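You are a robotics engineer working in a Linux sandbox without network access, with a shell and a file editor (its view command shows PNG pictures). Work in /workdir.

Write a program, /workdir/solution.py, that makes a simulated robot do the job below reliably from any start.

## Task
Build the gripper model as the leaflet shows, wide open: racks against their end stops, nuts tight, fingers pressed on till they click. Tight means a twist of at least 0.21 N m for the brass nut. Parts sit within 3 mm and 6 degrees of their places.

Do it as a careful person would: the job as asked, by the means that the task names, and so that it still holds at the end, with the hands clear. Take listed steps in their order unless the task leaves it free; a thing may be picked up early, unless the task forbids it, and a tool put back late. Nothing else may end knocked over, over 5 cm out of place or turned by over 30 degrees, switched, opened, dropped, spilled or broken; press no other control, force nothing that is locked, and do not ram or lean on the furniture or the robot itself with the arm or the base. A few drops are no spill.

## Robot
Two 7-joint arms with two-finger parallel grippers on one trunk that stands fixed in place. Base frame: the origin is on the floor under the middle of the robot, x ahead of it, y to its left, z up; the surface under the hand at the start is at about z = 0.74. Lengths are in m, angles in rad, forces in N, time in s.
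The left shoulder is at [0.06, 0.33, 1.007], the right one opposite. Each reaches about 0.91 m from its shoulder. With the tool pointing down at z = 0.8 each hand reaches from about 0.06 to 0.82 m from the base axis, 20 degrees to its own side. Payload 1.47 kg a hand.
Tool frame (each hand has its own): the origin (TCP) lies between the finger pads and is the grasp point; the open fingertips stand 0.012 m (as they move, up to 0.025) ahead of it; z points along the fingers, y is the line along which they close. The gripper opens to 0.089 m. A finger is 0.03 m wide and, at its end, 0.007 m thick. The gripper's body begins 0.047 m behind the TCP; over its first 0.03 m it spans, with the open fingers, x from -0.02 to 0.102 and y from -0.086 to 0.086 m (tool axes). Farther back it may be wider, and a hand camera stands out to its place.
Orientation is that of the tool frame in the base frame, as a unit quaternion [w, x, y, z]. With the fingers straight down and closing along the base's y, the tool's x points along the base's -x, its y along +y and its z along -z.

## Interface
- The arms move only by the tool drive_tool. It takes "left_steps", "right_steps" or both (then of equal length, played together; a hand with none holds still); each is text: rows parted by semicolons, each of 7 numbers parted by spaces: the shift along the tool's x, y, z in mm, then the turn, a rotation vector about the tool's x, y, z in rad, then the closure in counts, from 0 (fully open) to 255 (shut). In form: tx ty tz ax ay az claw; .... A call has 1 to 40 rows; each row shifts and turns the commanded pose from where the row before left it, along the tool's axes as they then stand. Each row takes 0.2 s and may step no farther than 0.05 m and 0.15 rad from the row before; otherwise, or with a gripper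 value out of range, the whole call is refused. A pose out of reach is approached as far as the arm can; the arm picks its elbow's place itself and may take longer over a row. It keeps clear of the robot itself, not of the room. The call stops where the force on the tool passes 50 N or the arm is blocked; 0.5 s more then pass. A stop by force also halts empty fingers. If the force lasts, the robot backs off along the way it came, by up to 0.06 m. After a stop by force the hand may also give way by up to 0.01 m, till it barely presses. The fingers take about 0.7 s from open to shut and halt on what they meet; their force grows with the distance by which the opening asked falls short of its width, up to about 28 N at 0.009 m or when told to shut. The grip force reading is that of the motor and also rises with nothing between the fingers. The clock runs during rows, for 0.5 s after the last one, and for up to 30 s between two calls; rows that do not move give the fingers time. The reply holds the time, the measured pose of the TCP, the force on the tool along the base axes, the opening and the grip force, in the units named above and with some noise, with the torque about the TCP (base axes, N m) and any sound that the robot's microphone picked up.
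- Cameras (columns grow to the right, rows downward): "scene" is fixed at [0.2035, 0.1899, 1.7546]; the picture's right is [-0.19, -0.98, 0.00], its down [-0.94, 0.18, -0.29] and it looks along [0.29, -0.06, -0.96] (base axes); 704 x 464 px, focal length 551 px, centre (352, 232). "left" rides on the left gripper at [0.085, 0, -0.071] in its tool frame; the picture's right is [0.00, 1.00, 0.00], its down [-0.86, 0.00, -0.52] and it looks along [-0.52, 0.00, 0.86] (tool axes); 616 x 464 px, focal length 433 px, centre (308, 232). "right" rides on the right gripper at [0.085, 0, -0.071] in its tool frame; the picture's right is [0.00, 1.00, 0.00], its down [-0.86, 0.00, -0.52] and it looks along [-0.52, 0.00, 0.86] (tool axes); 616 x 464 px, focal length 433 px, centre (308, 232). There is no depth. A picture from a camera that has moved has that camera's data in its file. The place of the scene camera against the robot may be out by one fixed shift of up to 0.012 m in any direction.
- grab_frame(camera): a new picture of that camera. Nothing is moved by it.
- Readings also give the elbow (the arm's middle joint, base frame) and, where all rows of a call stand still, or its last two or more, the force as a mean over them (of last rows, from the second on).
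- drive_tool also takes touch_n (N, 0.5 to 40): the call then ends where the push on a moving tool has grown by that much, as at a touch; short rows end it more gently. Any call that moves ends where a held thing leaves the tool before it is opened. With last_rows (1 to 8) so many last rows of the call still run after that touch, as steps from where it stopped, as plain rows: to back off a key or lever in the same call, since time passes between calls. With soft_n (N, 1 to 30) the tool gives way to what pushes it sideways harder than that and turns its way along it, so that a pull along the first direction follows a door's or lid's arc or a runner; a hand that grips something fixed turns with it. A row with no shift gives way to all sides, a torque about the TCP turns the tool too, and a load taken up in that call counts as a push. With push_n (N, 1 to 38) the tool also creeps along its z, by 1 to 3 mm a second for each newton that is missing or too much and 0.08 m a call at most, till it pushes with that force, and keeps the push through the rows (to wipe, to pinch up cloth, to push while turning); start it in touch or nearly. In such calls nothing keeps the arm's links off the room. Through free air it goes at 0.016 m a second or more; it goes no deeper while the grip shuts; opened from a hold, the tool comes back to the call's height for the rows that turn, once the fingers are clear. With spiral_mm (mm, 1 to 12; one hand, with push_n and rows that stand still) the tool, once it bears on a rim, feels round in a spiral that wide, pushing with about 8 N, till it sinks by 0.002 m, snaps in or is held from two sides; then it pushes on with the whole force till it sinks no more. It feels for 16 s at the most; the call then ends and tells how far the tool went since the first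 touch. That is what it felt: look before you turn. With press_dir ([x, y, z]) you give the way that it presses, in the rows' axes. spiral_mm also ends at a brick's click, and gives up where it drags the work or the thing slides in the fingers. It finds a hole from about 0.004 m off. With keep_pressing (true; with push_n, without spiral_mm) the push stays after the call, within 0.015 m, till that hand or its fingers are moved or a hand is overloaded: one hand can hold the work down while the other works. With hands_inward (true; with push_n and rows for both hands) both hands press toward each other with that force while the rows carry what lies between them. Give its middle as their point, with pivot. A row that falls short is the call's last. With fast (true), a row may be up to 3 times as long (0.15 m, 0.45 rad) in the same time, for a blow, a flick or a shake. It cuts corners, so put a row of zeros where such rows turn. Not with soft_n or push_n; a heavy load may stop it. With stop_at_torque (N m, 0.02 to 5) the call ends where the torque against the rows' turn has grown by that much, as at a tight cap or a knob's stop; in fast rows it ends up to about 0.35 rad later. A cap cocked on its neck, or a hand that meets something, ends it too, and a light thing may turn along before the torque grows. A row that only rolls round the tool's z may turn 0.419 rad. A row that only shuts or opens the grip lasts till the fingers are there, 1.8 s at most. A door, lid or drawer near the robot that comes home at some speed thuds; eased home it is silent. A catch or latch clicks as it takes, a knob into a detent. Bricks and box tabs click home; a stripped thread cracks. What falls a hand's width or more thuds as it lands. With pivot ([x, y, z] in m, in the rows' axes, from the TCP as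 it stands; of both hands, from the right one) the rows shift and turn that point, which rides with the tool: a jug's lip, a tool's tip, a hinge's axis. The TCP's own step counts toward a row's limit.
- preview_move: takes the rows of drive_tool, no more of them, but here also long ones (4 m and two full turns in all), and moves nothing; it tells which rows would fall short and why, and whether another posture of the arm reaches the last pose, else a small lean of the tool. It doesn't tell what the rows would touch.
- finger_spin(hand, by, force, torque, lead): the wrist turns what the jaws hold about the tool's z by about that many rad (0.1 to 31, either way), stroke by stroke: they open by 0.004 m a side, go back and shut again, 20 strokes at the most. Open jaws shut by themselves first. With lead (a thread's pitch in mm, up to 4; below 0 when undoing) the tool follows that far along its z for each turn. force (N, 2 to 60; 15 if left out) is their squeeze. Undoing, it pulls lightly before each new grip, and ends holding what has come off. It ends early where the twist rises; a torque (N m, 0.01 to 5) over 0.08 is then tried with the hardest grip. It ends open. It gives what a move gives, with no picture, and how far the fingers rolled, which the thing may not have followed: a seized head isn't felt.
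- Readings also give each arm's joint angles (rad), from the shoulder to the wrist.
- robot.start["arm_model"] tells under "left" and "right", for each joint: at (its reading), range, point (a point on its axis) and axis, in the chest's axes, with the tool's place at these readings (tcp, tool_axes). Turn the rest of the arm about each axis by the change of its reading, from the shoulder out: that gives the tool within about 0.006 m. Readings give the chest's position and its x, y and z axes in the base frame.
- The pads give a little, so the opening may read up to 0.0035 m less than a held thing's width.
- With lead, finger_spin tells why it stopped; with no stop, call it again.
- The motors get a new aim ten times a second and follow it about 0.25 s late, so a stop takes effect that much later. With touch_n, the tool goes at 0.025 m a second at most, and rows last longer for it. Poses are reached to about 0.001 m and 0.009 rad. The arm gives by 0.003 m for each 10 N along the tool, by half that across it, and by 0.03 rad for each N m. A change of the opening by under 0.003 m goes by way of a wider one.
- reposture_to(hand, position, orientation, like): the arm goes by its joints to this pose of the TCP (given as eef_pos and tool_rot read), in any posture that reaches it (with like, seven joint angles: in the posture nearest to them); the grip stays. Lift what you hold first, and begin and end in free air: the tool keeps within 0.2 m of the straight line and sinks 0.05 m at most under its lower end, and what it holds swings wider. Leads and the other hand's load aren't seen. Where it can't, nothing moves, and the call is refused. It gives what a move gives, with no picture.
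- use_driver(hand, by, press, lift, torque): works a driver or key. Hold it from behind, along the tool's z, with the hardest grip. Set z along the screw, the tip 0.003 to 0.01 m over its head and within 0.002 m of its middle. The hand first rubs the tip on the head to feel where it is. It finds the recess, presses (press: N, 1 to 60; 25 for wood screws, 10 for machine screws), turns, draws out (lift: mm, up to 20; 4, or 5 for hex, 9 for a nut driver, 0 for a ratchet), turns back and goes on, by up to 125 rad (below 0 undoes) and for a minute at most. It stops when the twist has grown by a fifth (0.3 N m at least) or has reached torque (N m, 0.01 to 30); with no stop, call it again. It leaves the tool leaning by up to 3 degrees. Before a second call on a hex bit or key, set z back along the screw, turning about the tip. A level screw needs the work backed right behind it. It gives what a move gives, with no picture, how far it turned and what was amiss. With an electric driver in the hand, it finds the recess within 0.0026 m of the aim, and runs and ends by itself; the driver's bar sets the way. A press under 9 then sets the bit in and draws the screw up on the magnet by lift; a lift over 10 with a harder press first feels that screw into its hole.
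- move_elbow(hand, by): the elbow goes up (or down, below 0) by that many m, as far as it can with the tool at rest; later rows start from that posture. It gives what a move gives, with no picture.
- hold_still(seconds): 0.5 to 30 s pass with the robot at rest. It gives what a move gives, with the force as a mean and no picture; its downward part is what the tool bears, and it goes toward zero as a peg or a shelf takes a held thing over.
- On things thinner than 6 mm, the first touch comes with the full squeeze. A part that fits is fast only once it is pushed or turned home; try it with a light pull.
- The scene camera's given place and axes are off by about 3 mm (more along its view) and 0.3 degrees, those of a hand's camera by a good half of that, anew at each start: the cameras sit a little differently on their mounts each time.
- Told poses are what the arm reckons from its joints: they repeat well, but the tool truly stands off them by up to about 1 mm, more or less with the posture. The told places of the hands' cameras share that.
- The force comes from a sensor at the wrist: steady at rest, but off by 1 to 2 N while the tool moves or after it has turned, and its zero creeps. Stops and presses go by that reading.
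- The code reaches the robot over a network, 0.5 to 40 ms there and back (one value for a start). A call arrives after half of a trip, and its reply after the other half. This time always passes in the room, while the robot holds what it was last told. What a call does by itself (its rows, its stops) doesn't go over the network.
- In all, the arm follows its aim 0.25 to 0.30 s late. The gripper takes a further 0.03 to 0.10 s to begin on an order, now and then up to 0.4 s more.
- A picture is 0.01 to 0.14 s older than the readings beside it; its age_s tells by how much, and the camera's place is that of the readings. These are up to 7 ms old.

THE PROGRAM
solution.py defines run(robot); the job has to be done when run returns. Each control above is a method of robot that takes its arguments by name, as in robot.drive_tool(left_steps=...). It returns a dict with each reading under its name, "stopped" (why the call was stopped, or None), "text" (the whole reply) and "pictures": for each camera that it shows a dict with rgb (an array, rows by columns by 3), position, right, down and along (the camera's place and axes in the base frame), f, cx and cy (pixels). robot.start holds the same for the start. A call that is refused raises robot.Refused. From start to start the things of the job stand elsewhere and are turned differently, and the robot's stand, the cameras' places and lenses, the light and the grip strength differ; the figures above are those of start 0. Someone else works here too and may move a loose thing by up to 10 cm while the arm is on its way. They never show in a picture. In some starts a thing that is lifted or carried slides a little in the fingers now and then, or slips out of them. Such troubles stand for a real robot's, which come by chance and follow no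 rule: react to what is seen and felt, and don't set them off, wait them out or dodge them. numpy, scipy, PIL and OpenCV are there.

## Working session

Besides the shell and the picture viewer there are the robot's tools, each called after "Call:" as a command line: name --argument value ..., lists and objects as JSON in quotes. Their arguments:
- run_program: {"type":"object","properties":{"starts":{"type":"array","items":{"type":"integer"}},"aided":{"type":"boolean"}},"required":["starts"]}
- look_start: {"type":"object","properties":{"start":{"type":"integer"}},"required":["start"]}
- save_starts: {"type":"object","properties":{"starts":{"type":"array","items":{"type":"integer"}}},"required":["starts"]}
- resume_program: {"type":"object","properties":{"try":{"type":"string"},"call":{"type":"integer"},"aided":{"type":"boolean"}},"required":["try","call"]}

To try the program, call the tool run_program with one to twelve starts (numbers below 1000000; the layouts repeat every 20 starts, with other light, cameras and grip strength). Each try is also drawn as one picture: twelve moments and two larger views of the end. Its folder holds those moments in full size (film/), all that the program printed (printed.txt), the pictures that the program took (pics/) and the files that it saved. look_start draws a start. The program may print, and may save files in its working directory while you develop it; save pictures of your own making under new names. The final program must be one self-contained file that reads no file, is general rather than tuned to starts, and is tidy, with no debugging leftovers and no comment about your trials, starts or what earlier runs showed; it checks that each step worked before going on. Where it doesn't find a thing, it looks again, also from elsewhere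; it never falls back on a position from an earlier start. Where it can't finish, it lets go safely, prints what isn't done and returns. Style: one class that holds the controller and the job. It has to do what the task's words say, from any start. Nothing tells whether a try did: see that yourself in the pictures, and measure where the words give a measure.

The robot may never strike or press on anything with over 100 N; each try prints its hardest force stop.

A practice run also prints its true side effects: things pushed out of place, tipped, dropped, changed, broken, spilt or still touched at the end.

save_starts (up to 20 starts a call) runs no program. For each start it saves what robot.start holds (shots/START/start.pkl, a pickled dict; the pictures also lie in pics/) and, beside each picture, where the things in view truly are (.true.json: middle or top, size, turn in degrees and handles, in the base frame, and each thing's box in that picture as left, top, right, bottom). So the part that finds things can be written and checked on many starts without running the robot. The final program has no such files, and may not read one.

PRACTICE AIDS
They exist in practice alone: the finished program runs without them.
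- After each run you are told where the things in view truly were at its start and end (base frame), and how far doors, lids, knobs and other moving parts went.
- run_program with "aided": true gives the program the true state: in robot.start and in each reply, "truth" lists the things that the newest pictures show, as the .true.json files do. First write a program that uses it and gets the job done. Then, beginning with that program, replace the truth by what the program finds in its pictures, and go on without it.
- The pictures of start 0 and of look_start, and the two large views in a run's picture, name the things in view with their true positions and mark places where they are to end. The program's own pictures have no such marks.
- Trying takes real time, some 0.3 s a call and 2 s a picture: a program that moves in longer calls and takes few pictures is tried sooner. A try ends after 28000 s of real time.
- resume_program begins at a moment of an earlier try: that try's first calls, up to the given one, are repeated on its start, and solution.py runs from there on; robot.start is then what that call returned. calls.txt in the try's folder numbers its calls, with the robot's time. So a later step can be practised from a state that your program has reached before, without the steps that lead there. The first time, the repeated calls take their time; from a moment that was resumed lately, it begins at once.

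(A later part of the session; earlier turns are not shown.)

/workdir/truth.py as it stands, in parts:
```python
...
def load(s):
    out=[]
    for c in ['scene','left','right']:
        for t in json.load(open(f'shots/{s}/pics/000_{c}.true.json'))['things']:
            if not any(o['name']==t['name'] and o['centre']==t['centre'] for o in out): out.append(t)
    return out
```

View /workdir/v/a.png

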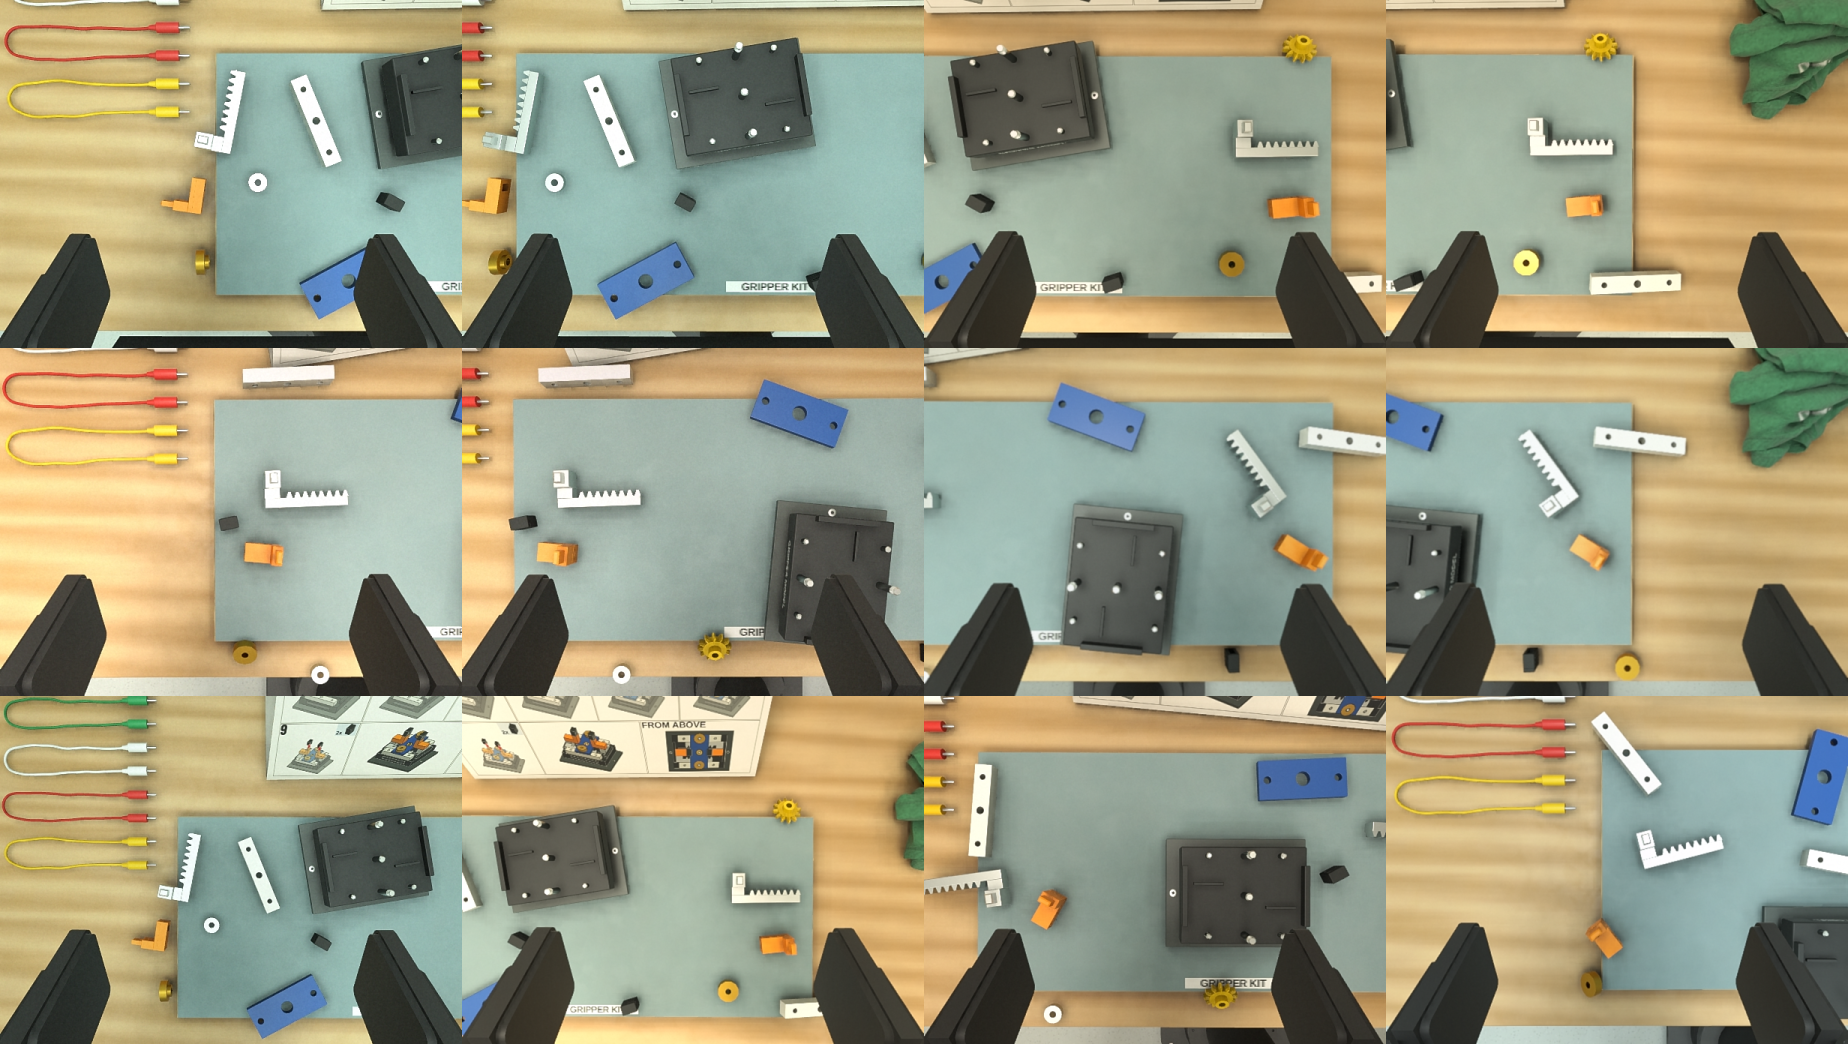

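```bash
cd /workdir; ls; for f in src/*.py; do echo "=== $f"; cat $f; done
```

```text
dev
pics
runs
shots
solution.py
src
start0
truth.py
v
=== src/00_head.py
"""Builds the rack-and-pinion gripper model from its kit.

Parts are found by fitting the edges of their models to the hand cameras'
pictures, stood upright where they lie otherwise, and fitted in the order of
the leaflet.  Lengths are in mm, angles in degrees unless they are rotation
vectors, and poses are 4 x 4 matrices in the base frame.
"""
from itertools import product
from types import SimpleNamespace as Record

import cv2
import numpy as np
from scipy.spatial import ConvexHull
from scipy.spatial.transform import Rotation

HANDS = ("left", "right")
SIDE = {"left": 1, "right": -1}
DOWN = np.diag([-1.0, 1.0, -1.0])       # tool axes with the fingers straight down
FULL_OPEN = 88.9
CAMERA_AT = np.array([85.0, 0.0, -70.5])
CAMERA_LOOKS = np.array([-0.517, 0.0, 0.856])
PLUMB_VIEW = 31.0                       # pitch of the tool at which its camera looks straight down
TABLE_Z = 740.0
BOARD_Z = 752.0
TRAVEL_Z = 935.0


class GripperBuilder:
    """Controls the robot and does the job."""

=== src/10_geom.py
    # ------------------------------------------------------------------ geometry

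    @staticmethod
    def pose(at=(0, 0, 0), axes=None):
        pose = np.eye(4)
        pose[:3, 3] = at
        if axes is not None:
            pose[:3, :3] = axes
        return pose

    @staticmethod
    def rot(x=0.0, y=0.0, z=0.0):
        return Rotation.from_rotvec(np.radians([x, y, z])).as_matrix()

    @staticmethod
    def rotvec(axes):
        return Rotation.from_matrix(axes[:3, :3]).as_rotvec()

    @staticmethod
    def apply(pose, points):
        return np.asarray(points) @ pose[:3, :3].T + pose[:3, 3]

    @staticmethod
    def unit(vector):
        return vector / (np.linalg.norm(vector, axis=-1, keepdims=True) + 1e-12)

    @staticmethod
    def angle(a, b):
        return np.degrees(np.arctan2(np.linalg.norm(np.cross(a, b)), np.dot(a, b)))

    def turned(self, x=0.0, y=0.0, z=0.0):
        return self.pose(axes=self.rot(x, y, z))

    def raised(self, pose, height):
        return self.pose((0, 0, height)) @ pose

    def nudged(self, pose, step):
        """The pose shifted by step[:3] and turned about its own origin by step[3:]."""
        return self.pose(pose[:3, 3] + step[:3], Rotation.from_rotvec(step[3:]).as_matrix() @ pose[:3, :3])

    def swing(self, a, b):
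        """The shortest rotation that takes direction a to direction b."""
        return self.rot(*(self.unit(np.cross(a, b) + [1e-9, 0, 0]) * self.angle(a, b)))

    @staticmethod
    def box(x0, x1, y0, y1, z0, z1):
        return np.array(list(product((x0, x1), (y0, y1), (z0, z1))), float)

    @staticmethod
    def loft(x, *levels):
        """Rectangular sections (z, half length, half width) centred on (x, 0)."""
        return np.array([(x + a * dx, b * dy, z) for z, dx, dy in levels for a in (-1, 1) for b in (-1, 1)], float)

    @staticmethod
    def lathe(x, y, sides, *levels):
        """Round sections (z, radius) centred on (x, y)."""
        turn = np.arange(sides) * 2 * np.pi / sides
        return np.array([(x + r * np.cos(a), y + r * np.sin(a), z) for z, r in levels for a in turn])

    @staticmethod
    def faces(corners):
        """The face planes (normal, offset) of a convex solid; inside is negative."""
        planes = ConvexHull(corners).equations
        return planes[np.unique(planes.round(3) + 0.0, axis=0, return_index=True)[1]]

    @staticmethod
    def placed(solids, pose):
        back = np.linalg.inv(pose)
        return [planes @ back for planes in solids]

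    @staticmethod
    def distance(points, planes):
        """How far points lie outside a convex solid, at the least."""
        return (points @ planes[:, :3].T + planes[:, 3]).max(-1)

    @staticmethod
    def hidden(points, eye, solids):
        """Which points a solid hides from the eye."""
        result = np.zeros(len(points), bool)
        for planes in solids:
            near = (points @ planes[:, :3].T + planes[:, 3] + 0.15).astype(np.float32)
            far = (eye @ planes[:, :3].T + planes[:, 3] + 0.15).astype(np.float32)
            cross = near / (near - far + 1e-9)
            enter = np.where(near > 0, np.where(far > 0, 2, cross), 0).max(1)
            leave = np.where((near <= 0) & (far > 0), cross, 1).min(1)
            result |= enter < leave
        return result

=== src/30_motion.py
    # -------------------------------------------------------------------- motion

    def take(self, reply):
        """Keeps the readings of a reply."""
        self.reading = reply
        for hand in HANDS:
            w, x, y, z = reply[hand + "_tool_rot"]
            axes = Rotation.from_quat([x, y, z, w]).as_matrix()
            self.tool[hand] = self.pose(np.array(reply[hand + "_eef_pos"]) * 1000, axes)
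        return reply

    def width(self, hand):
        return self.reading[hand + "_width"] * 1000

    def force(self, hand):
        return np.array(self.reading[hand + "_wrist_force"])

    def pointing(self, heading, pitch=0.0):
        """Tool axes; at heading 0 the camera is on the robot's side of the fingers."""
        return self.rot(z=heading) @ self.rot(y=pitch) @ DOWN

    def twist(self, hand, pose):
        """Splits a tool pose into a lean and a heading, and tells the wrist's winding there."""
        lean = self.swing([0, 0, -1], pose[:3, 2])
        flat = lean.T @ pose[:3, :3] @ DOWN
        heading = np.degrees(np.arctan2(flat[1, 0], flat[0, 0]))
        bearing = np.degrees(np.arctan2(pose[1, 3] - 330 * SIDE[hand], pose[0, 3] - 60))
        return self.rotvec(lean), heading, (SIDE[hand] * (heading - bearing) + 30) % 360 - 30

    def leg(self, hand, start, end, winding, pace):
        """Poses along a straight line, turning the way that the wrist can follow."""
        lean0, heading0, wound0 = self.twist(hand, start)
        lean1, heading1, wound1 = self.twist(hand, end)
        wound0 += 360 * round((winding - wound0) / 360)
        for other in (wound1 - 360, wound1 + 360):
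            if -45 < other < 345 and abs(other - wound0) < abs(wound1 - wound0):
                wound1 = other
        turn = heading1 - heading0
        turn += 360 * round((SIDE[hand] * (wound1 - wound0) - turn) / 360)
        shift = end[:3, 3] - start[:3, 3]
        sweep = np.hypot(np.radians(turn), np.linalg.norm(lean1 - lean0))
        count = int(np.ceil(max(np.linalg.norm(shift) / pace, sweep / 0.125, 1)))
        poses = []
        for part in np.arange(1, count + 1) / count:
            lean = Rotation.from_rotvec(lean0 + part * (lean1 - lean0)).as_matrix()
            poses.append(self.pose(start[:3, 3] + part * shift, lean @ self.pointing(heading0 + part * turn)))
        return poses, wound1

    def path(self, hand, stations, pace=40.0):
        poses = [self.aim[hand]]
        winding = 180 + np.degrees(self.reading[hand + "_joint angles"][6])
        for station in stations:
            more, winding = self.leg(hand, poses[-1], station, winding, pace)
            poses += more
        return poses[1:]

    def rows(self, hand, poses):
        rows, last = [], self.aim[hand]
        for pose in poses:
            step = np.linalg.inv(last) @ pose
            numbers = [f"{value:.5f}" for value in (*step[:3, 3], *self.rotvec(step))]
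            rows.append(" ".join(numbers + [str(self.claw[hand])]))
            last = pose
        return "; ".join(rows)

    def drive(self, hand, poses, **options):
        """Drives through the poses and returns why it stopped, if it did."""
        for first in range(0, len(poses), 40):
            batch = poses[first:first + 40]
            reply = self.take(self.robot.drive_tool(**{hand + "_steps": self.rows(hand, batch)}, **options))
            self.aim[hand] = batch[-1]
            if reply["stopped"] or options.keys() & {"push_n", "soft_n"}:
                self.aim[hand] = self.tool[hand]
            if reply["stopped"]:
                return reply["stopped"]
        return None

    def miss(self, hand, goal):
        """How far the tool is from a pose, counting its turn at a lever of 100 mm."""
        error = np.linalg.inv(goal) @ self.tool[hand]
        return max(np.linalg.norm(error[:3, 3]), 100 * np.linalg.norm(self.rotvec(error)))

    def move(self, hand, *stations, pace=40.0):
        """Moves through free air and comes to rest at the last station."""
        goal = stations[-1]
        for _ in range(2):
            stop = self.drive(hand, self.path(hand, stations, pace) + [goal])
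            if stop:
                raise RuntimeError(f"the {hand} hand was {stop}")
            self.aim[hand] = self.tool[hand] if self.miss(hand, goal) > 0.9 else goal
            if self.miss(hand, goal) < 2.5:
                return
            stations = [goal]
        raise RuntimeError(f"the {hand} hand fell short of its goal")

    def set_opening(self, hand, opening):
        self.claw[hand] = int(np.clip(round(255 * (1 - opening / FULL_OPEN)), 0, 255))
        self.drive(hand, [self.aim[hand]])

    def view_pose(self, point, heading, pitch, distance):
        """The tool pose at which the camera looks at a point from a distance."""
        axes = self.pointing(heading, pitch)
        return self.pose(point - axes @ (CAMERA_AT + distance * CAMERA_LOOKS), axes)
```

```bash
cd /workdir; cat dev/vis.py; cat dev/build.py dev/x_survey.py dev/mont.py truth.py; ls dev v runs
```

```text
import numpy as np, cv2, pickle
from types import SimpleNamespace as NS
from scipy.spatial import ConvexHull
from scipy.spatial.transform import Rotation as Rot
def pose(p=(0,0,0),R=None):
    T=np.eye(4); T[:3,3]=p
    if R is not None: T[:3,:3]=R
    return T
def rot(x=0,y=0,z=0): return Rot.from_rotvec(np.radians([x,y,z])).as_matrix()
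def inv(T): return pose(-T[:3,:3].T@T[:3,3],T[:3,:3].T)
def box(x0,x1,y0,y1,z0,z1): return np.array([(x,y,z) for x in(x0,x1) for y in(y0,y1) for z in(z0,z1)],float)
def loft(cx,cy,*lv): return np.array([(cx+a*hx,cy+b*hy,z) for z,hx,hy in lv for a in(-1,1) for b in(-1,1)],float)
def lathe(cx,cy,n,*lv):
    a=np.arange(n)*2*np.pi/n
    return np.vstack([np.c_[cx+r*np.cos(a),cy+r*np.sin(a),np.full(n,z)] for z,r in lv])
def planes(pts):
    e=ConvexHull(pts).equations
    return e[np.unique(e.round(4)+0.0,axis=0,return_index=True)[1]]
def model(solids,holes=(),gap=2.0):
    PL=[planes(s) for s in solids]; rows=[]
    for s in solids:
        h=ConvexHull(s)
        for i,nb in enumerate(h.neighbors):
            for j in nb[nb>i]:
                n1,n2=h.equations[i,:3],h.equations[j,:3]
                if n1@n2>0.9995: continue
                a,b=s[np.intersect1d(h.simplices[i],h.simplices[j])]
                L=np.linalg.norm(b-a); n=max(1,round(L/gap))
                rows+=[np.r_[a+(b-a)*(k+.5)/n,(b-a)/L,n1,n2,L/n] for k in range(n)]
    E=np.array(rows); keep=np.ones(len(E),bool)
    occ=[]
    for a,b in((1,-.5),(-.5,1),(1,1)):
        q=E[:,:3]+0.2*(a*E[:,6:9]+b*E[:,9:12])
        occ.append(np.any([(q@pl[:,:3].T+pl[:,3]).max(1)<0 for pl in PL],axis=0))
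    keep=~(occ[0]|occ[1])|(occ[2]&(occ[0]!=occ[1]))
    E=E[keep]; rows=[]
    for x,y,z,r,up in holes:
        n=max(12,round(2*np.pi*r/gap))
        for a in np.arange(n)*2*np.pi/n:
            c,s=np.cos(a),np.sin(a)
            rows.append([x+r*c,y+r*s,z,-s,c,0,0,0,up,0,0,up,2*np.pi*r/n])
    nh=len(rows)
    if rows: E=np.vstack([E,rows])
    smooth=(E[:,6:9]*E[:,9:12]).sum(1)>0.86
    if nh: smooth[-nh:]=False
    return NS(solids=solids,planes=PL,P=E[:,:3],T=E[:,3:6],N1=E[:,6:9],N2=E[:,9:12],len=E[:,12],smooth=smooth)
def hidden(P,eye,PL,shrink=0.15):
    out=np.zeros(len(P),bool)
    for pl in PL:
        a=P@pl[:,:3].T+pl[:,3]+shrink; b=eye@pl[:,:3].T+pl[:,3]+shrink
        with np.errstate(all='ignore'): t=a/(a-b)
        tin=np.where(a>0,np.where(b>0,2,t),0).max(1); tout=np.where((a<=0)&(b>0),t,1).min(1)
        out|=tin<tout
    return out
def make_view(pic,hand=None):
    im=cv2.GaussianBlur(pic['rgb'].astype(np.float32),(0,0),0.8)
    im=np.sqrt(im+8)*16
    r,g,b=cv2.split(im)
    ch=cv2.merge([(r+g+b)/3,(r-b)*0.8,(g-(r+b)/2)*0.8])
    gx=cv2.Sobel(ch,cv2.CV_32F,1,0)/8; gy=cv2.Sobel(ch,cv2.CV_32F,0,1)/8
    J=cv2.merge([(gx*gx).sum(2),(gx*gy).sum(2),(gy*gy).sum(2)])
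    T=pose(np.array(pic['position'])*1000,Rot.from_matrix(np.array([pic['right'],pic['down'],pic['along']]).T).as_matrix())
    return NS(rgb=pic['rgb'],J=J,told=T,T=T.copy(),f=pic['f'],c=np.array([pic['cx'],pic['cy']])-0.5,hand=hand,blockers=[],noise=float(np.sqrt(np.median(J[...,0]+J[...,2]))))
def project(v,P):
    q=(P-v.T[:3,3])@v.T[:3,:3]
    return q[...,:2]/q[...,2:]*v.f+v.c
def visible(m,T,v):
    eye=(v.T[:3,3]-T[:3,3])@T[:3,:3]
    d=eye-m.P; d/=np.linalg.norm(d,axis=1)[:,None]
    f1=(d*m.N1).sum(1)>0.0; f2=(d*m.N2).sum(1)>0.0
    i=np.nonzero(np.where(m.smooth,f1!=f2,f1|f2))[0]
    i=i[~hidden(m.P[i],eye,m.planes)]
    W=m.P[i]@T[:3,:3].T+T[:3,3]
    uv=project(v,W)
    ok=(uv>4).all(1)&(uv<np.array(v.rgb.shape[1::-1])-5).all(1)&~hidden(W,v.T[:3,3],v.blockers)
    return i[ok]
def search(m,T,v,i,reach):
    W=m.P[i]@T[:3,:3].T+T[:3,3]; uv=project(v,W)
    t=project(v,W+0.1*m.T[i]@T[:3,:3].T)-uv; L=np.linalg.norm(t,axis=1)+1e-9; t/=L[:,None]
    n=np.c_[-t[:,1],t[:,0]]
    step=max(0.5,reach/8); s=np.arange(-8,9)*step if reach>=4 else np.arange(-6,7)*0.5
    g=(uv[:,None]+n[:,None]*s[:,None]).astype(np.float32)
    J=cv2.remap(v.J,g[...,0],g[...,1],cv2.INTER_LINEAR)
    nx,ny=n[:,:1],n[:,1:]
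    r2=J[...,0]*nx*nx+2*J[...,1]*nx*ny+J[...,2]*ny*ny
    e=np.sqrt(np.maximum(r2-2*(J[...,0]+J[...,2]-r2),0))
    peak=(e[:,1:-1]>=e[:,:-2])&(e[:,1:-1]>e[:,2:])
    k0=2.5*v.noise+1
    q=e[:,1:-1]**2/(e[:,1:-1]**2+k0**2)*np.exp(-0.5*(s[1:-1]/(0.6*reach))**2)*peak*(e[:,1:-1]/(e.max(1,keepdims=True)+1e-6))**0.5
    k=q.argmax(1); a=np.arange(len(i))
    e0,e1,e2=e[a,k],e[a,k+1],e[a,k+2]
    off=s[k+1]+step*np.clip(0.5*(e0-e2)/(e0-2*e1+e2-1e-6),-.5,.5)
    w=e1**2/(e1**2+k0**2)*(q[a,k]>0)
    return W,n,off,w,L*10*m.len[i]
def jac(v,W,n,c):
    q=(W-v.T[:3,3])@v.T[:3,:3]
    g=np.c_[n,-(n*q[:,:2]).sum(1)/q[:,2]]*(v.f/q[:,2:])
    gw=g@v.T[:3,:3].T
    return np.c_[gw,np.cross(W-c,gw)],-np.c_[g,np.cross(q,g)]
def nudge(T,d): return pose(T[:3,3]+d[:3],Rot.from_rotvec(d[3:]).as_matrix()@T[:3,:3])
def fit(m,T,views,reaches=(10,8,6,4,3,2,2),sig=(10,10,10,.3,.3,.3)):
    T0=T; P=np.diag(1/np.array(sig,float)**2)
    for it,reach in enumerate(reaches):
        if it%2==0: I=[visible(m,T,v) for v in views]
        A=P.copy(); b=-P@np.r_[T[:3,3]-T0[:3,3],Rot.from_matrix(T[:3,:3]@T0[:3,:3].T).as_rotvec()]
        sc=tot=ss=0
        for v,i in zip(views,I):
            if not len(i): continue
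            W,n,off,w,L=search(m,T,v,i,reach)
            J,_=jac(v,W,n,T[:3,3])
            ww=w*L/(1+(off/(0.35*reach))**2)/(4*(0.35*reach)**2)
            A+=J.T@(J*ww[:,None]); b+=J.T@(ww*off)
            sc+=(w*L*np.exp(-0.5*(off/0.7)**2)).sum(); tot+=L.sum()
        T=nudge(T,np.linalg.solve(A,b))
    return T,sc/max(tot,1),tot
def overlay(m,T,v,scale=3,half=None,gam=1):
    i=visible(m,T,v); uv=project(v,m.P[i]@T[:3,:3].T+T[:3,3])
    lo=np.maximum(uv.min(0)-10,0).astype(int); hi=np.minimum(uv.max(0)+10,v.rgb.shape[1::-1]).astype(int)
    im=(255*(v.rgb[lo[1]:hi[1],lo[0]:hi[0]]/255.)**gam).astype(np.uint8)
    im=cv2.resize(im,None,fx=scale,fy=scale,interpolation=cv2.INTER_CUBIC)
    for p in (uv-lo+.5)*scale-.5: cv2.circle(im,tuple(int(x) for x in np.round(p*16)),16,(255,0,0),-1,cv2.LINE_AA,4)
    return im
def calib(m,T,views,C=np.eye(4),reaches=(8,6,4,3,2,2,2),free=0.0):
    # joint: object pose + camera mount + (optionally) per view shifts
    nv=len(views); x=np.zeros(6); dv=np.zeros((nv,3))
    for reach in reaches:
        N=12+3*nv; A=np.zeros((N,N)); b=np.zeros(N)
        pc=1/np.array([2,2,2,.004,.004,.004])**2
        A[6:12,6:12]+=np.diag(pc); b[6:12]-=pc*x
        A[12:,12:]+=np.eye(3*nv)/max(free,1e-3)**2; b[12:]-=dv.ravel()/max(free,1e-3)**2
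        for k,v in enumerate(views):
            v.T=v.told@nudge(np.eye(4),x); v.T[:3,3]+=dv[k]
            i=visible(m,T,v); W,n,off,w,L=search(m,T,v,i,reach)
            J1,J2=jac(v,W,n,T[:3,3]); J=np.zeros((len(i),N)); J[:,:6]=J1; J[:,6:12]=J2; J[:,12+3*k:15+3*k]=-J1[:,:3]
            ww=w*L/(1+(off/(0.35*reach))**2)/(4*(0.35*reach)**2)
            A+=J.T@(J*ww[:,None]); b+=J.T@(ww*off)
        d=np.linalg.solve(A,b); T=nudge(T,d[:6]); x+=d[6:12]; dv+=d[12:].reshape(-1,3)
    for k,v in enumerate(views): v.T=v.told@nudge(np.eye(4),x); v.T[:3,3]+=dv[k]
    return T,x,dv
import sys,glob
src=''.join(open(f).read() for f in sorted(glob.glob('/workdir/src/[0-9]*.py')))
for f in sys.argv[1:]: src+='\n'+open(f).read()
open('/workdir/solution.py','w').write(src)
compile(src,'solution.py','exec')
import pickle
def run(robot):
    b=GripperBuilder(); b.robot=robot; b.tool={}; b.take(robot.start); b.aim=dict(b.tool); b.claw={h:0 for h in HANDS}
    shots=[]; things={}
    def note(o):
        for t in o.get('truth') or []: things[(t['name'],tuple(t['centre']))]=t
    def snap(h,tag):
        o=robot.grab_frame(camera=h); note(o); shots.append(dict(tag=tag,cam=h,pic=o['pictures'][h],tool=b.tool[h],width=b.width(h)))
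    note(robot.start)
    park={h:b.pose((330,SIDE[h]*450,1060),b.pointing(SIDE[h]*150)) for h in HANDS}
    for h in HANDS: b.move(h,park[h])
    for h in HANDS:
        b.move(h,b.view_pose(np.array([470,50+SIDE[h]*190,BOARD_Z]),180,PLUMB_VIEW,480)); snap(h,'first')
        B=np.array([t for k,t in things.items() if 'board' in k[0]][0]['centre'])*1000
        for y in (100,300):
            b.move(h,b.view_pose(np.array([B[0],B[1]+SIDE[h]*y,BOARD_Z]),180,PLUMB_VIEW,400)); snap(h,'survey')
        print(h,b.reading[h+'_joint angles'])
        b.move(h,park[h])
    pickle.dump(dict(shots=shots,things=list(things.values())),open('shots.pkl','wb'))
import sys,pickle,cv2,numpy as np
def mont(ims,cols,out,sc=1):
    ims=[cv2.resize(i,None,fx=sc,fy=sc,interpolation=cv2.INTER_CUBIC if sc>1 else cv2.INTER_AREA) for i in ims]
    H=max(i.shape[0] for i in ims);W=max(i.shape[1] for i in ims)
    rows=(len(ims)+cols-1)//cols
    M=np.zeros((rows*H,cols*W,3),np.uint8)
    for k,i in enumerate(ims): M[k//cols*H:k//cols*H+i.shape[0],k%cols*W:k%cols*W+i.shape[1]]=i
    cv2.imwrite(out,M[:,:,::-1])
import json,glob
def load(s):
    out=[]
    for c in ['scene','left','right']:
        for t in json.load(open(f'shots/{s}/pics/000_{c}.true.json'))['things']:
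            if not any(o['name']==t['name'] and o['centre']==t['centre'] for o in out): out.append(t)
    return out
dev:
base.py
build.py
dims.py
m1.py
m2.py
m3.py
m4.py
mont.py
vis.py
x14.pkl
x_survey.py

runs:
002_start14
003_start7
004_start14
005_start14
006_start21
007_start21
008_start20
008_start22
008_start23
008_start24
008_start25
008_start26
008_start27
008_start28
008_start29
008_start30
009_start31
009_start32
009_start33
009_start34
009_start35
009_start36
009_start37
009_start38
009_start39

v:
a.png
b.png
c.png
l0.png
l1.png
l2.png
l3.png
sc0.png
sc12.png
sc16.png
sc4.png
sc8.png
```

```bash
cd /workdir; cat dev/m4.py; cat dev/m3.py | head -70; python3 -c "
from truth import load
for t in load(5): print(t)
"; ls start0/pics
```

```text
from vis import *
from mont import mont
from dims import optimise
np.set_printoptions(precision=2,suppress=True,linewidth=160)
V=[make_view(s['pic'],s['cam']) for s in pickle.load(open('../runs/004_start14/shots.pkl','rb'))]
x=pickle.load(open('x14.pkl','rb'))
for v in V[:33]: v.T=v.told@nudge(np.eye(4),x)
def rack(d):
    s=[box(-d['bx'],d['bx'],-d['by'],d['by'],0,d['bh']),box(-d['bx'],d['bx'],d['y1'],-d['by'],0,d['h']),box(-d['bx'],d['L'],d['y0'],d['y1'],0,d['h']),
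       loft(0,0,(d['bh'],d['px'],d['py']),(d['ph']-3,d['px'],d['py']),(d['ph'],d['qx'],d['qy']))]
    for k in range(8):
        c=d['t0']+k*9.425
        s.append(np.array([(c+a*w,y,z) for a in(1,-1) for w,y in((d['w0'],d['y1']),(d['w1'],d['y2'])) for z in(0,d['h'])]))
    return model(s,(),1.5)
dr=dict(bx=9,by=10,bh=26,y1=-22,y0=-32.6,h=15.6,L=87.5,px=5,py=7,ph=35.5,qx=3.6,qy=5.5,t0=19.5,w0=3.4,w1=1.2,y2=-15.2)
def finger(d):
    s=[box(d['x0'],d['x1'],-d['w'],d['w'],0,d['h']),box(d['x2'],d['x1'],-d['w'],d['w'],d['h'],d['h2']),
       loft((d['x1']+d['x2'])/2,0,(d['h2'],d['px'],d['py']),(d['h3'],d['px'],d['py']),(50,d['qx'],d['qy']))]
    return model(s,(),1.5)
df=dict(x0=-21,x1=21,w=11,h=16,x2=9,h2=34,px=3,py=7,h3=47,qx=2,qy=6)
def pinion(d):
    s=[lathe(0,0,24,(0,d['r']),(d['h'],d['r'])),lathe(0,0,24,(d['h'],d['hr']),(16,d['hr']))]
    for k in range(12):
        t=np.array([(r,a*w,z) for a in(1,-1) for r,w in((d['r']-.5,d['w0']),(17.5,d['w1']),(d['R'],d['w2'])) for z in(0,d['h1'])]+[(r,a*.3,d['h']) for a in(1,-1) for r in(d['r']-.5,d['R'])])
        s.append(t@rot(z=30*k).T)
    return model(s,[(0,0,16,d['hole'],1)],1.5)
dp=dict(r=14.3,h=8,hr=8,w0=2,w1=2,w2=.9,R=20.3,h1=5,hole=4.3)
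nut=lambda d:model([lathe(0,0,12,(0,d['r']),(d['h'],d['r']))],[(0,0,d['h'],d['hole'],1)],1.5)
ring=lambda d:model([lathe(0,0,24,(0,d['r']),(d['h'],d['r']))],[(0,0,d['h'],d['hole'],1)],1.5)
pad=lambda d:model([box(-d['a'],d['a'],-d['b'],d['b'],0,d['h'])],(),1.5)
bar=lambda d:model([box(-d['a'],d['a'],-d['b'],d['b'],0,d['h'])],[(0,0,d['h'],d['r0'],1),(d['X'],0,d['h'],d['r1'],1),(-d['X'],0,d['h'],d['r1'],1)],1.5)
def best(m,T,vs,yaws):
    r=[fit(m,T@pose((0,0,0),rot(z=y)),vs,sig=(5,5,1,.01,.01,.2)) for y in yaws]
    return max(r,key=lambda a:a[1])[0]
out=[]
for name,b,d,G in (('rack',rack,dr,[(pose((598,249,752),rot(z=54))@pose((-40,11.3,0)),[11,12,13,14],[0]),(pose((538,-210,752),rot(z=87))@pose((-40,11.3,0)),[37,38,39,40],[0])]),
   ('finger',finger,df,[(pose((465,262,752),rot(z=-162)),[16,17,18,19],[0,180])]),
   ('pinion',pinion,dp,[(pose((442,-187,752),rot(z=-42)),[33,34,35,36],[0,10,20])]),
   ('nut',nut,dict(r=15,h=15,hole=4.3),[(pose((363,264,752),rot(z=11)),[21,22,23],[0,10,20])]),
   ('ring',ring,dict(r=11,h=8,hole=4.3),[(pose((366,97,752)),[30,31,32],[0])]),
   ('pad',pad,dict(a=7,b=11,h=22),[(pose((514,113,752),rot(z=-36)),[24,25,26],[0])]),
   ('bar',bar,dict(a=55,b=10,h=16,r0=4.3,r1=3.3,X=40),[(pose((504,347,740),rot(z=15)),[27,28,29],[0])]),
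   ('cover',bar,dict(a=54,b=24,h=8,r0=9,r1=4.5,X=43.6),[(pose((624,45,752),rot(z=-47)),[2,3,4,10],[0])])):
    print('==',name); m=b(d)
    g=[[best(m,T,[V[i] for i in I],Y),[V[i] for i in I]] for T,I,Y in G]
    d,_=optimise(b,d,g,reaches=(5,4,3,3,2,2,2)); m=b(d)
    for k in (1,2): out.append(overlay(m,g[-1][0],g[-1][1][k],2 if name in('rack','bar','cover') else 3)[:400,:500])
mont(out[:6]+out[12:],4,'../v/a.png',.8)
from vis import *
from mont import mont
from dims import optimise
np.set_printoptions(precision=2,suppress=True,linewidth=160)
V=[make_view(s['pic'],s['cam']) for s in pickle.load(open('../runs/004_start14/shots.pkl','rb'))]
V2=[make_view(s['pic'],s['cam']) for s in pickle.load(open('../runs/005_start14/shots.pkl','rb'))][4:]
def housing(d):
    s=[box(-85,85,-66,66,-d['H'],-d['H']+8),box(-d['hx'],d['hx'],-d['hy'],d['hy'],-d['bh'],0),lathe(0,0,16,(0,4),(d['ah']-2,4),(d['ah'],2.8))]
    for g in(1,-1):
        f=np.array([g,g,1])
        s+=[box(d['s0'],d['s1'],-d['sy'],d['sy'],0,d['sh'])*f,box(d['r0'],d['r1'],d['ry0'],d['ry1'],0,d['rh'])*f,
            lathe(0,g*d['Y'],16,(0,4),(d['th']-2,4),(d['th'],2.8))]
        s+=[lathe(a*d['X'],g*d['Y'],16,(0,3),(d['dh']-2,3),(d['dh'],2)) for a in(1,-1)]
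    return model(s,[(a*d['sc'],0,-d['H']+8+d['sz'],4.2,1) for a in(1,-1)],3)
d=dict(H=44,hx=70,hy=54,bh=25.5,ah=23.5,s0=63.4,s1=69.4,sy=33,sh=10,r0=23.5,r1=56.5,ry0=-14.3,ry1=-11.3,rh=6,Y=43.6,th=34,X=40,dh=12,sc=77,sz=1)
g=[[pose((474.6,0.2,796.5),rot(z=-90)),[V[i] for i in(0,1,2,3,9,10)]+V2]]
d,x=optimise(housing,d,g,cal=True,reaches=(3,3,2,2,2,2,2,2))
m=housing(d)
mont([overlay(m,g[0][0],v,2,gam=.6) for v in (V2[3],V2[6])],2,'../v/a.png')
for v in V[:33]: v.T=v.told@nudge(np.eye(4),x)
pickle.dump(x,open('x14.pkl','wb'))
{'name': 'gripper housing', 'centre': [0.307, -0.022, 0.791], 'size': [0.17, 0.132, 0.078], 'yaw': 70.0, 'tilt': 0, 'foot_top_z': [0.752, 0.83], 'box': [298, 211, 432, 332]}
{'name': 'thrust ring', 'centre': [0.248, 0.304, 0.744], 'size': [0.022, 0.022, 0.008], 'yaw': 125.0, 'tilt': 0, 'foot_top_z': [0.74, 0.748], 'box': [151, 265, 166, 279]}
{'name': 'pinion', 'centre': [0.369, -0.22, 0.76], 'size': [0.041, 0.041, 0.016], 'yaw': 77.0, 'tilt': 0, 'foot_top_z': [0.752, 0.768], 'box': [480, 242, 507, 267]}
{'name': 'cover plate', 'centre': [0.508, -0.05, 0.756], 'size': [0.048, 0.108, 0.008], 'yaw': -2.0, 'tilt': 0, 'foot_top_z': [0.752, 0.76], 'box': [367, 143, 435, 181]}
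{'name': 'guide bar', 'centre': [0.513, 0.043, 0.76], 'size': [0.11, 0.02, 0.016], 'yaw': 16.0, 'tilt': 0, 'foot_top_z': [0.752, 0.768], 'box': [339, 119, 358, 181]}
{'name': 'gear rack', 'centre': [0.427, 0.267, 0.77], 'size': [0.098, 0.043, 0.036], 'yaw': 65.0, 'tilt': 0, 'foot_top_z': [0.752, 0.787], 'box': [187, 147, 239, 200]}
{'name': 'finger pad', 'centre': [0.564, 0.147, 0.751], 'size': [0.014, 0.022, 0.022], 'yaw': 153.0, 'tilt': 0, 'foot_top_z': [0.74, 0.762], 'box': [287, 109, 303, 126]}
{'name': 'guide bar', 'centre': [0.414, -0.155, 0.76], 'size': [0.11, 0.02, 0.016], 'yaw': 179.0, 'tilt': 0, 'foot_top_z': [0.752, 0.768], 'box': [445, 188, 468, 255]}
{'name': 'gear rack', 'centre': [0.47, -0.298, 0.77], 'size': [0.098, 0.043, 0.036], 'yaw': -108.0, 'tilt': 0, 'foot_top_z': [0.752, 0.787], 'box': [513, 177, 574, 229]}
{'name': 'finger pad', 'centre': [0.56, -0.303, 0.751], 'size': [0.014, 0.022, 0.022], 'yaw': -12.0, 'tilt': 0, 'foot_top_z': [0.74, 0.762], 'box': [543, 152, 561, 166]}
{'name': 'brass nut', 'centre': [0.3, 0.15, 0.759], 'size': [0.03, 0.03, 0.015], 'yaw': 32.0, 'tilt': 0, 'foot_top_z': [0.752, 0.767], 'box': [248, 245, 268, 264]}
{'name': 'gripper finger', 'centre': [0.361, 0.211, 0.777], 'size': [0.042, 0.022, 0.05], 'yaw': -95.0, 'tilt': 0, 'foot_top_z': [0.752, 0.802], 'box': [215, 202, 245, 225]}
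{'name': 'gripper kit board', 'centre': [0.4, -0.05, 0.746], 'size': [0.64, 0.3, 0.012], 'yaw': -90.0, 'tilt': 0, 'foot_top_z': [0.74, 0.752], 'box': [179, 114, 589, 330]}
{'name': 'gripper leaflet', 'centre': [0.698, 0.011, 0.873], 'size': [0.42, 0.193, 0.265], 'yaw': -90.0, 'tilt': 0, 'foot_top_z': [0.74, 1.005], 'box': [268, 0, 527, 132]}
{'name': 'yellow plug', 'centre': [0.477, 0.327, 0.746], 'size': [0.013, 0.013, 0.051], 'yaw': -11.0, 'tilt': 90, 'foot_top_z': [0.74, 0.753], 'box': [168, 140, 198, 150]}
{'name': 'yellow plug', 'centre': [0.512, 0.327, 0.746], 'size': [0.013, 0.013, 0.051], 'yaw': -42.0, 'tilt': 90, 'foot_top_z': [0.74, 0.753], 'box': [174, 123, 203, 133]}
000_left.json
000_left.png
000_right.json
000_right.png
000_scene.json
000_scene.png
```

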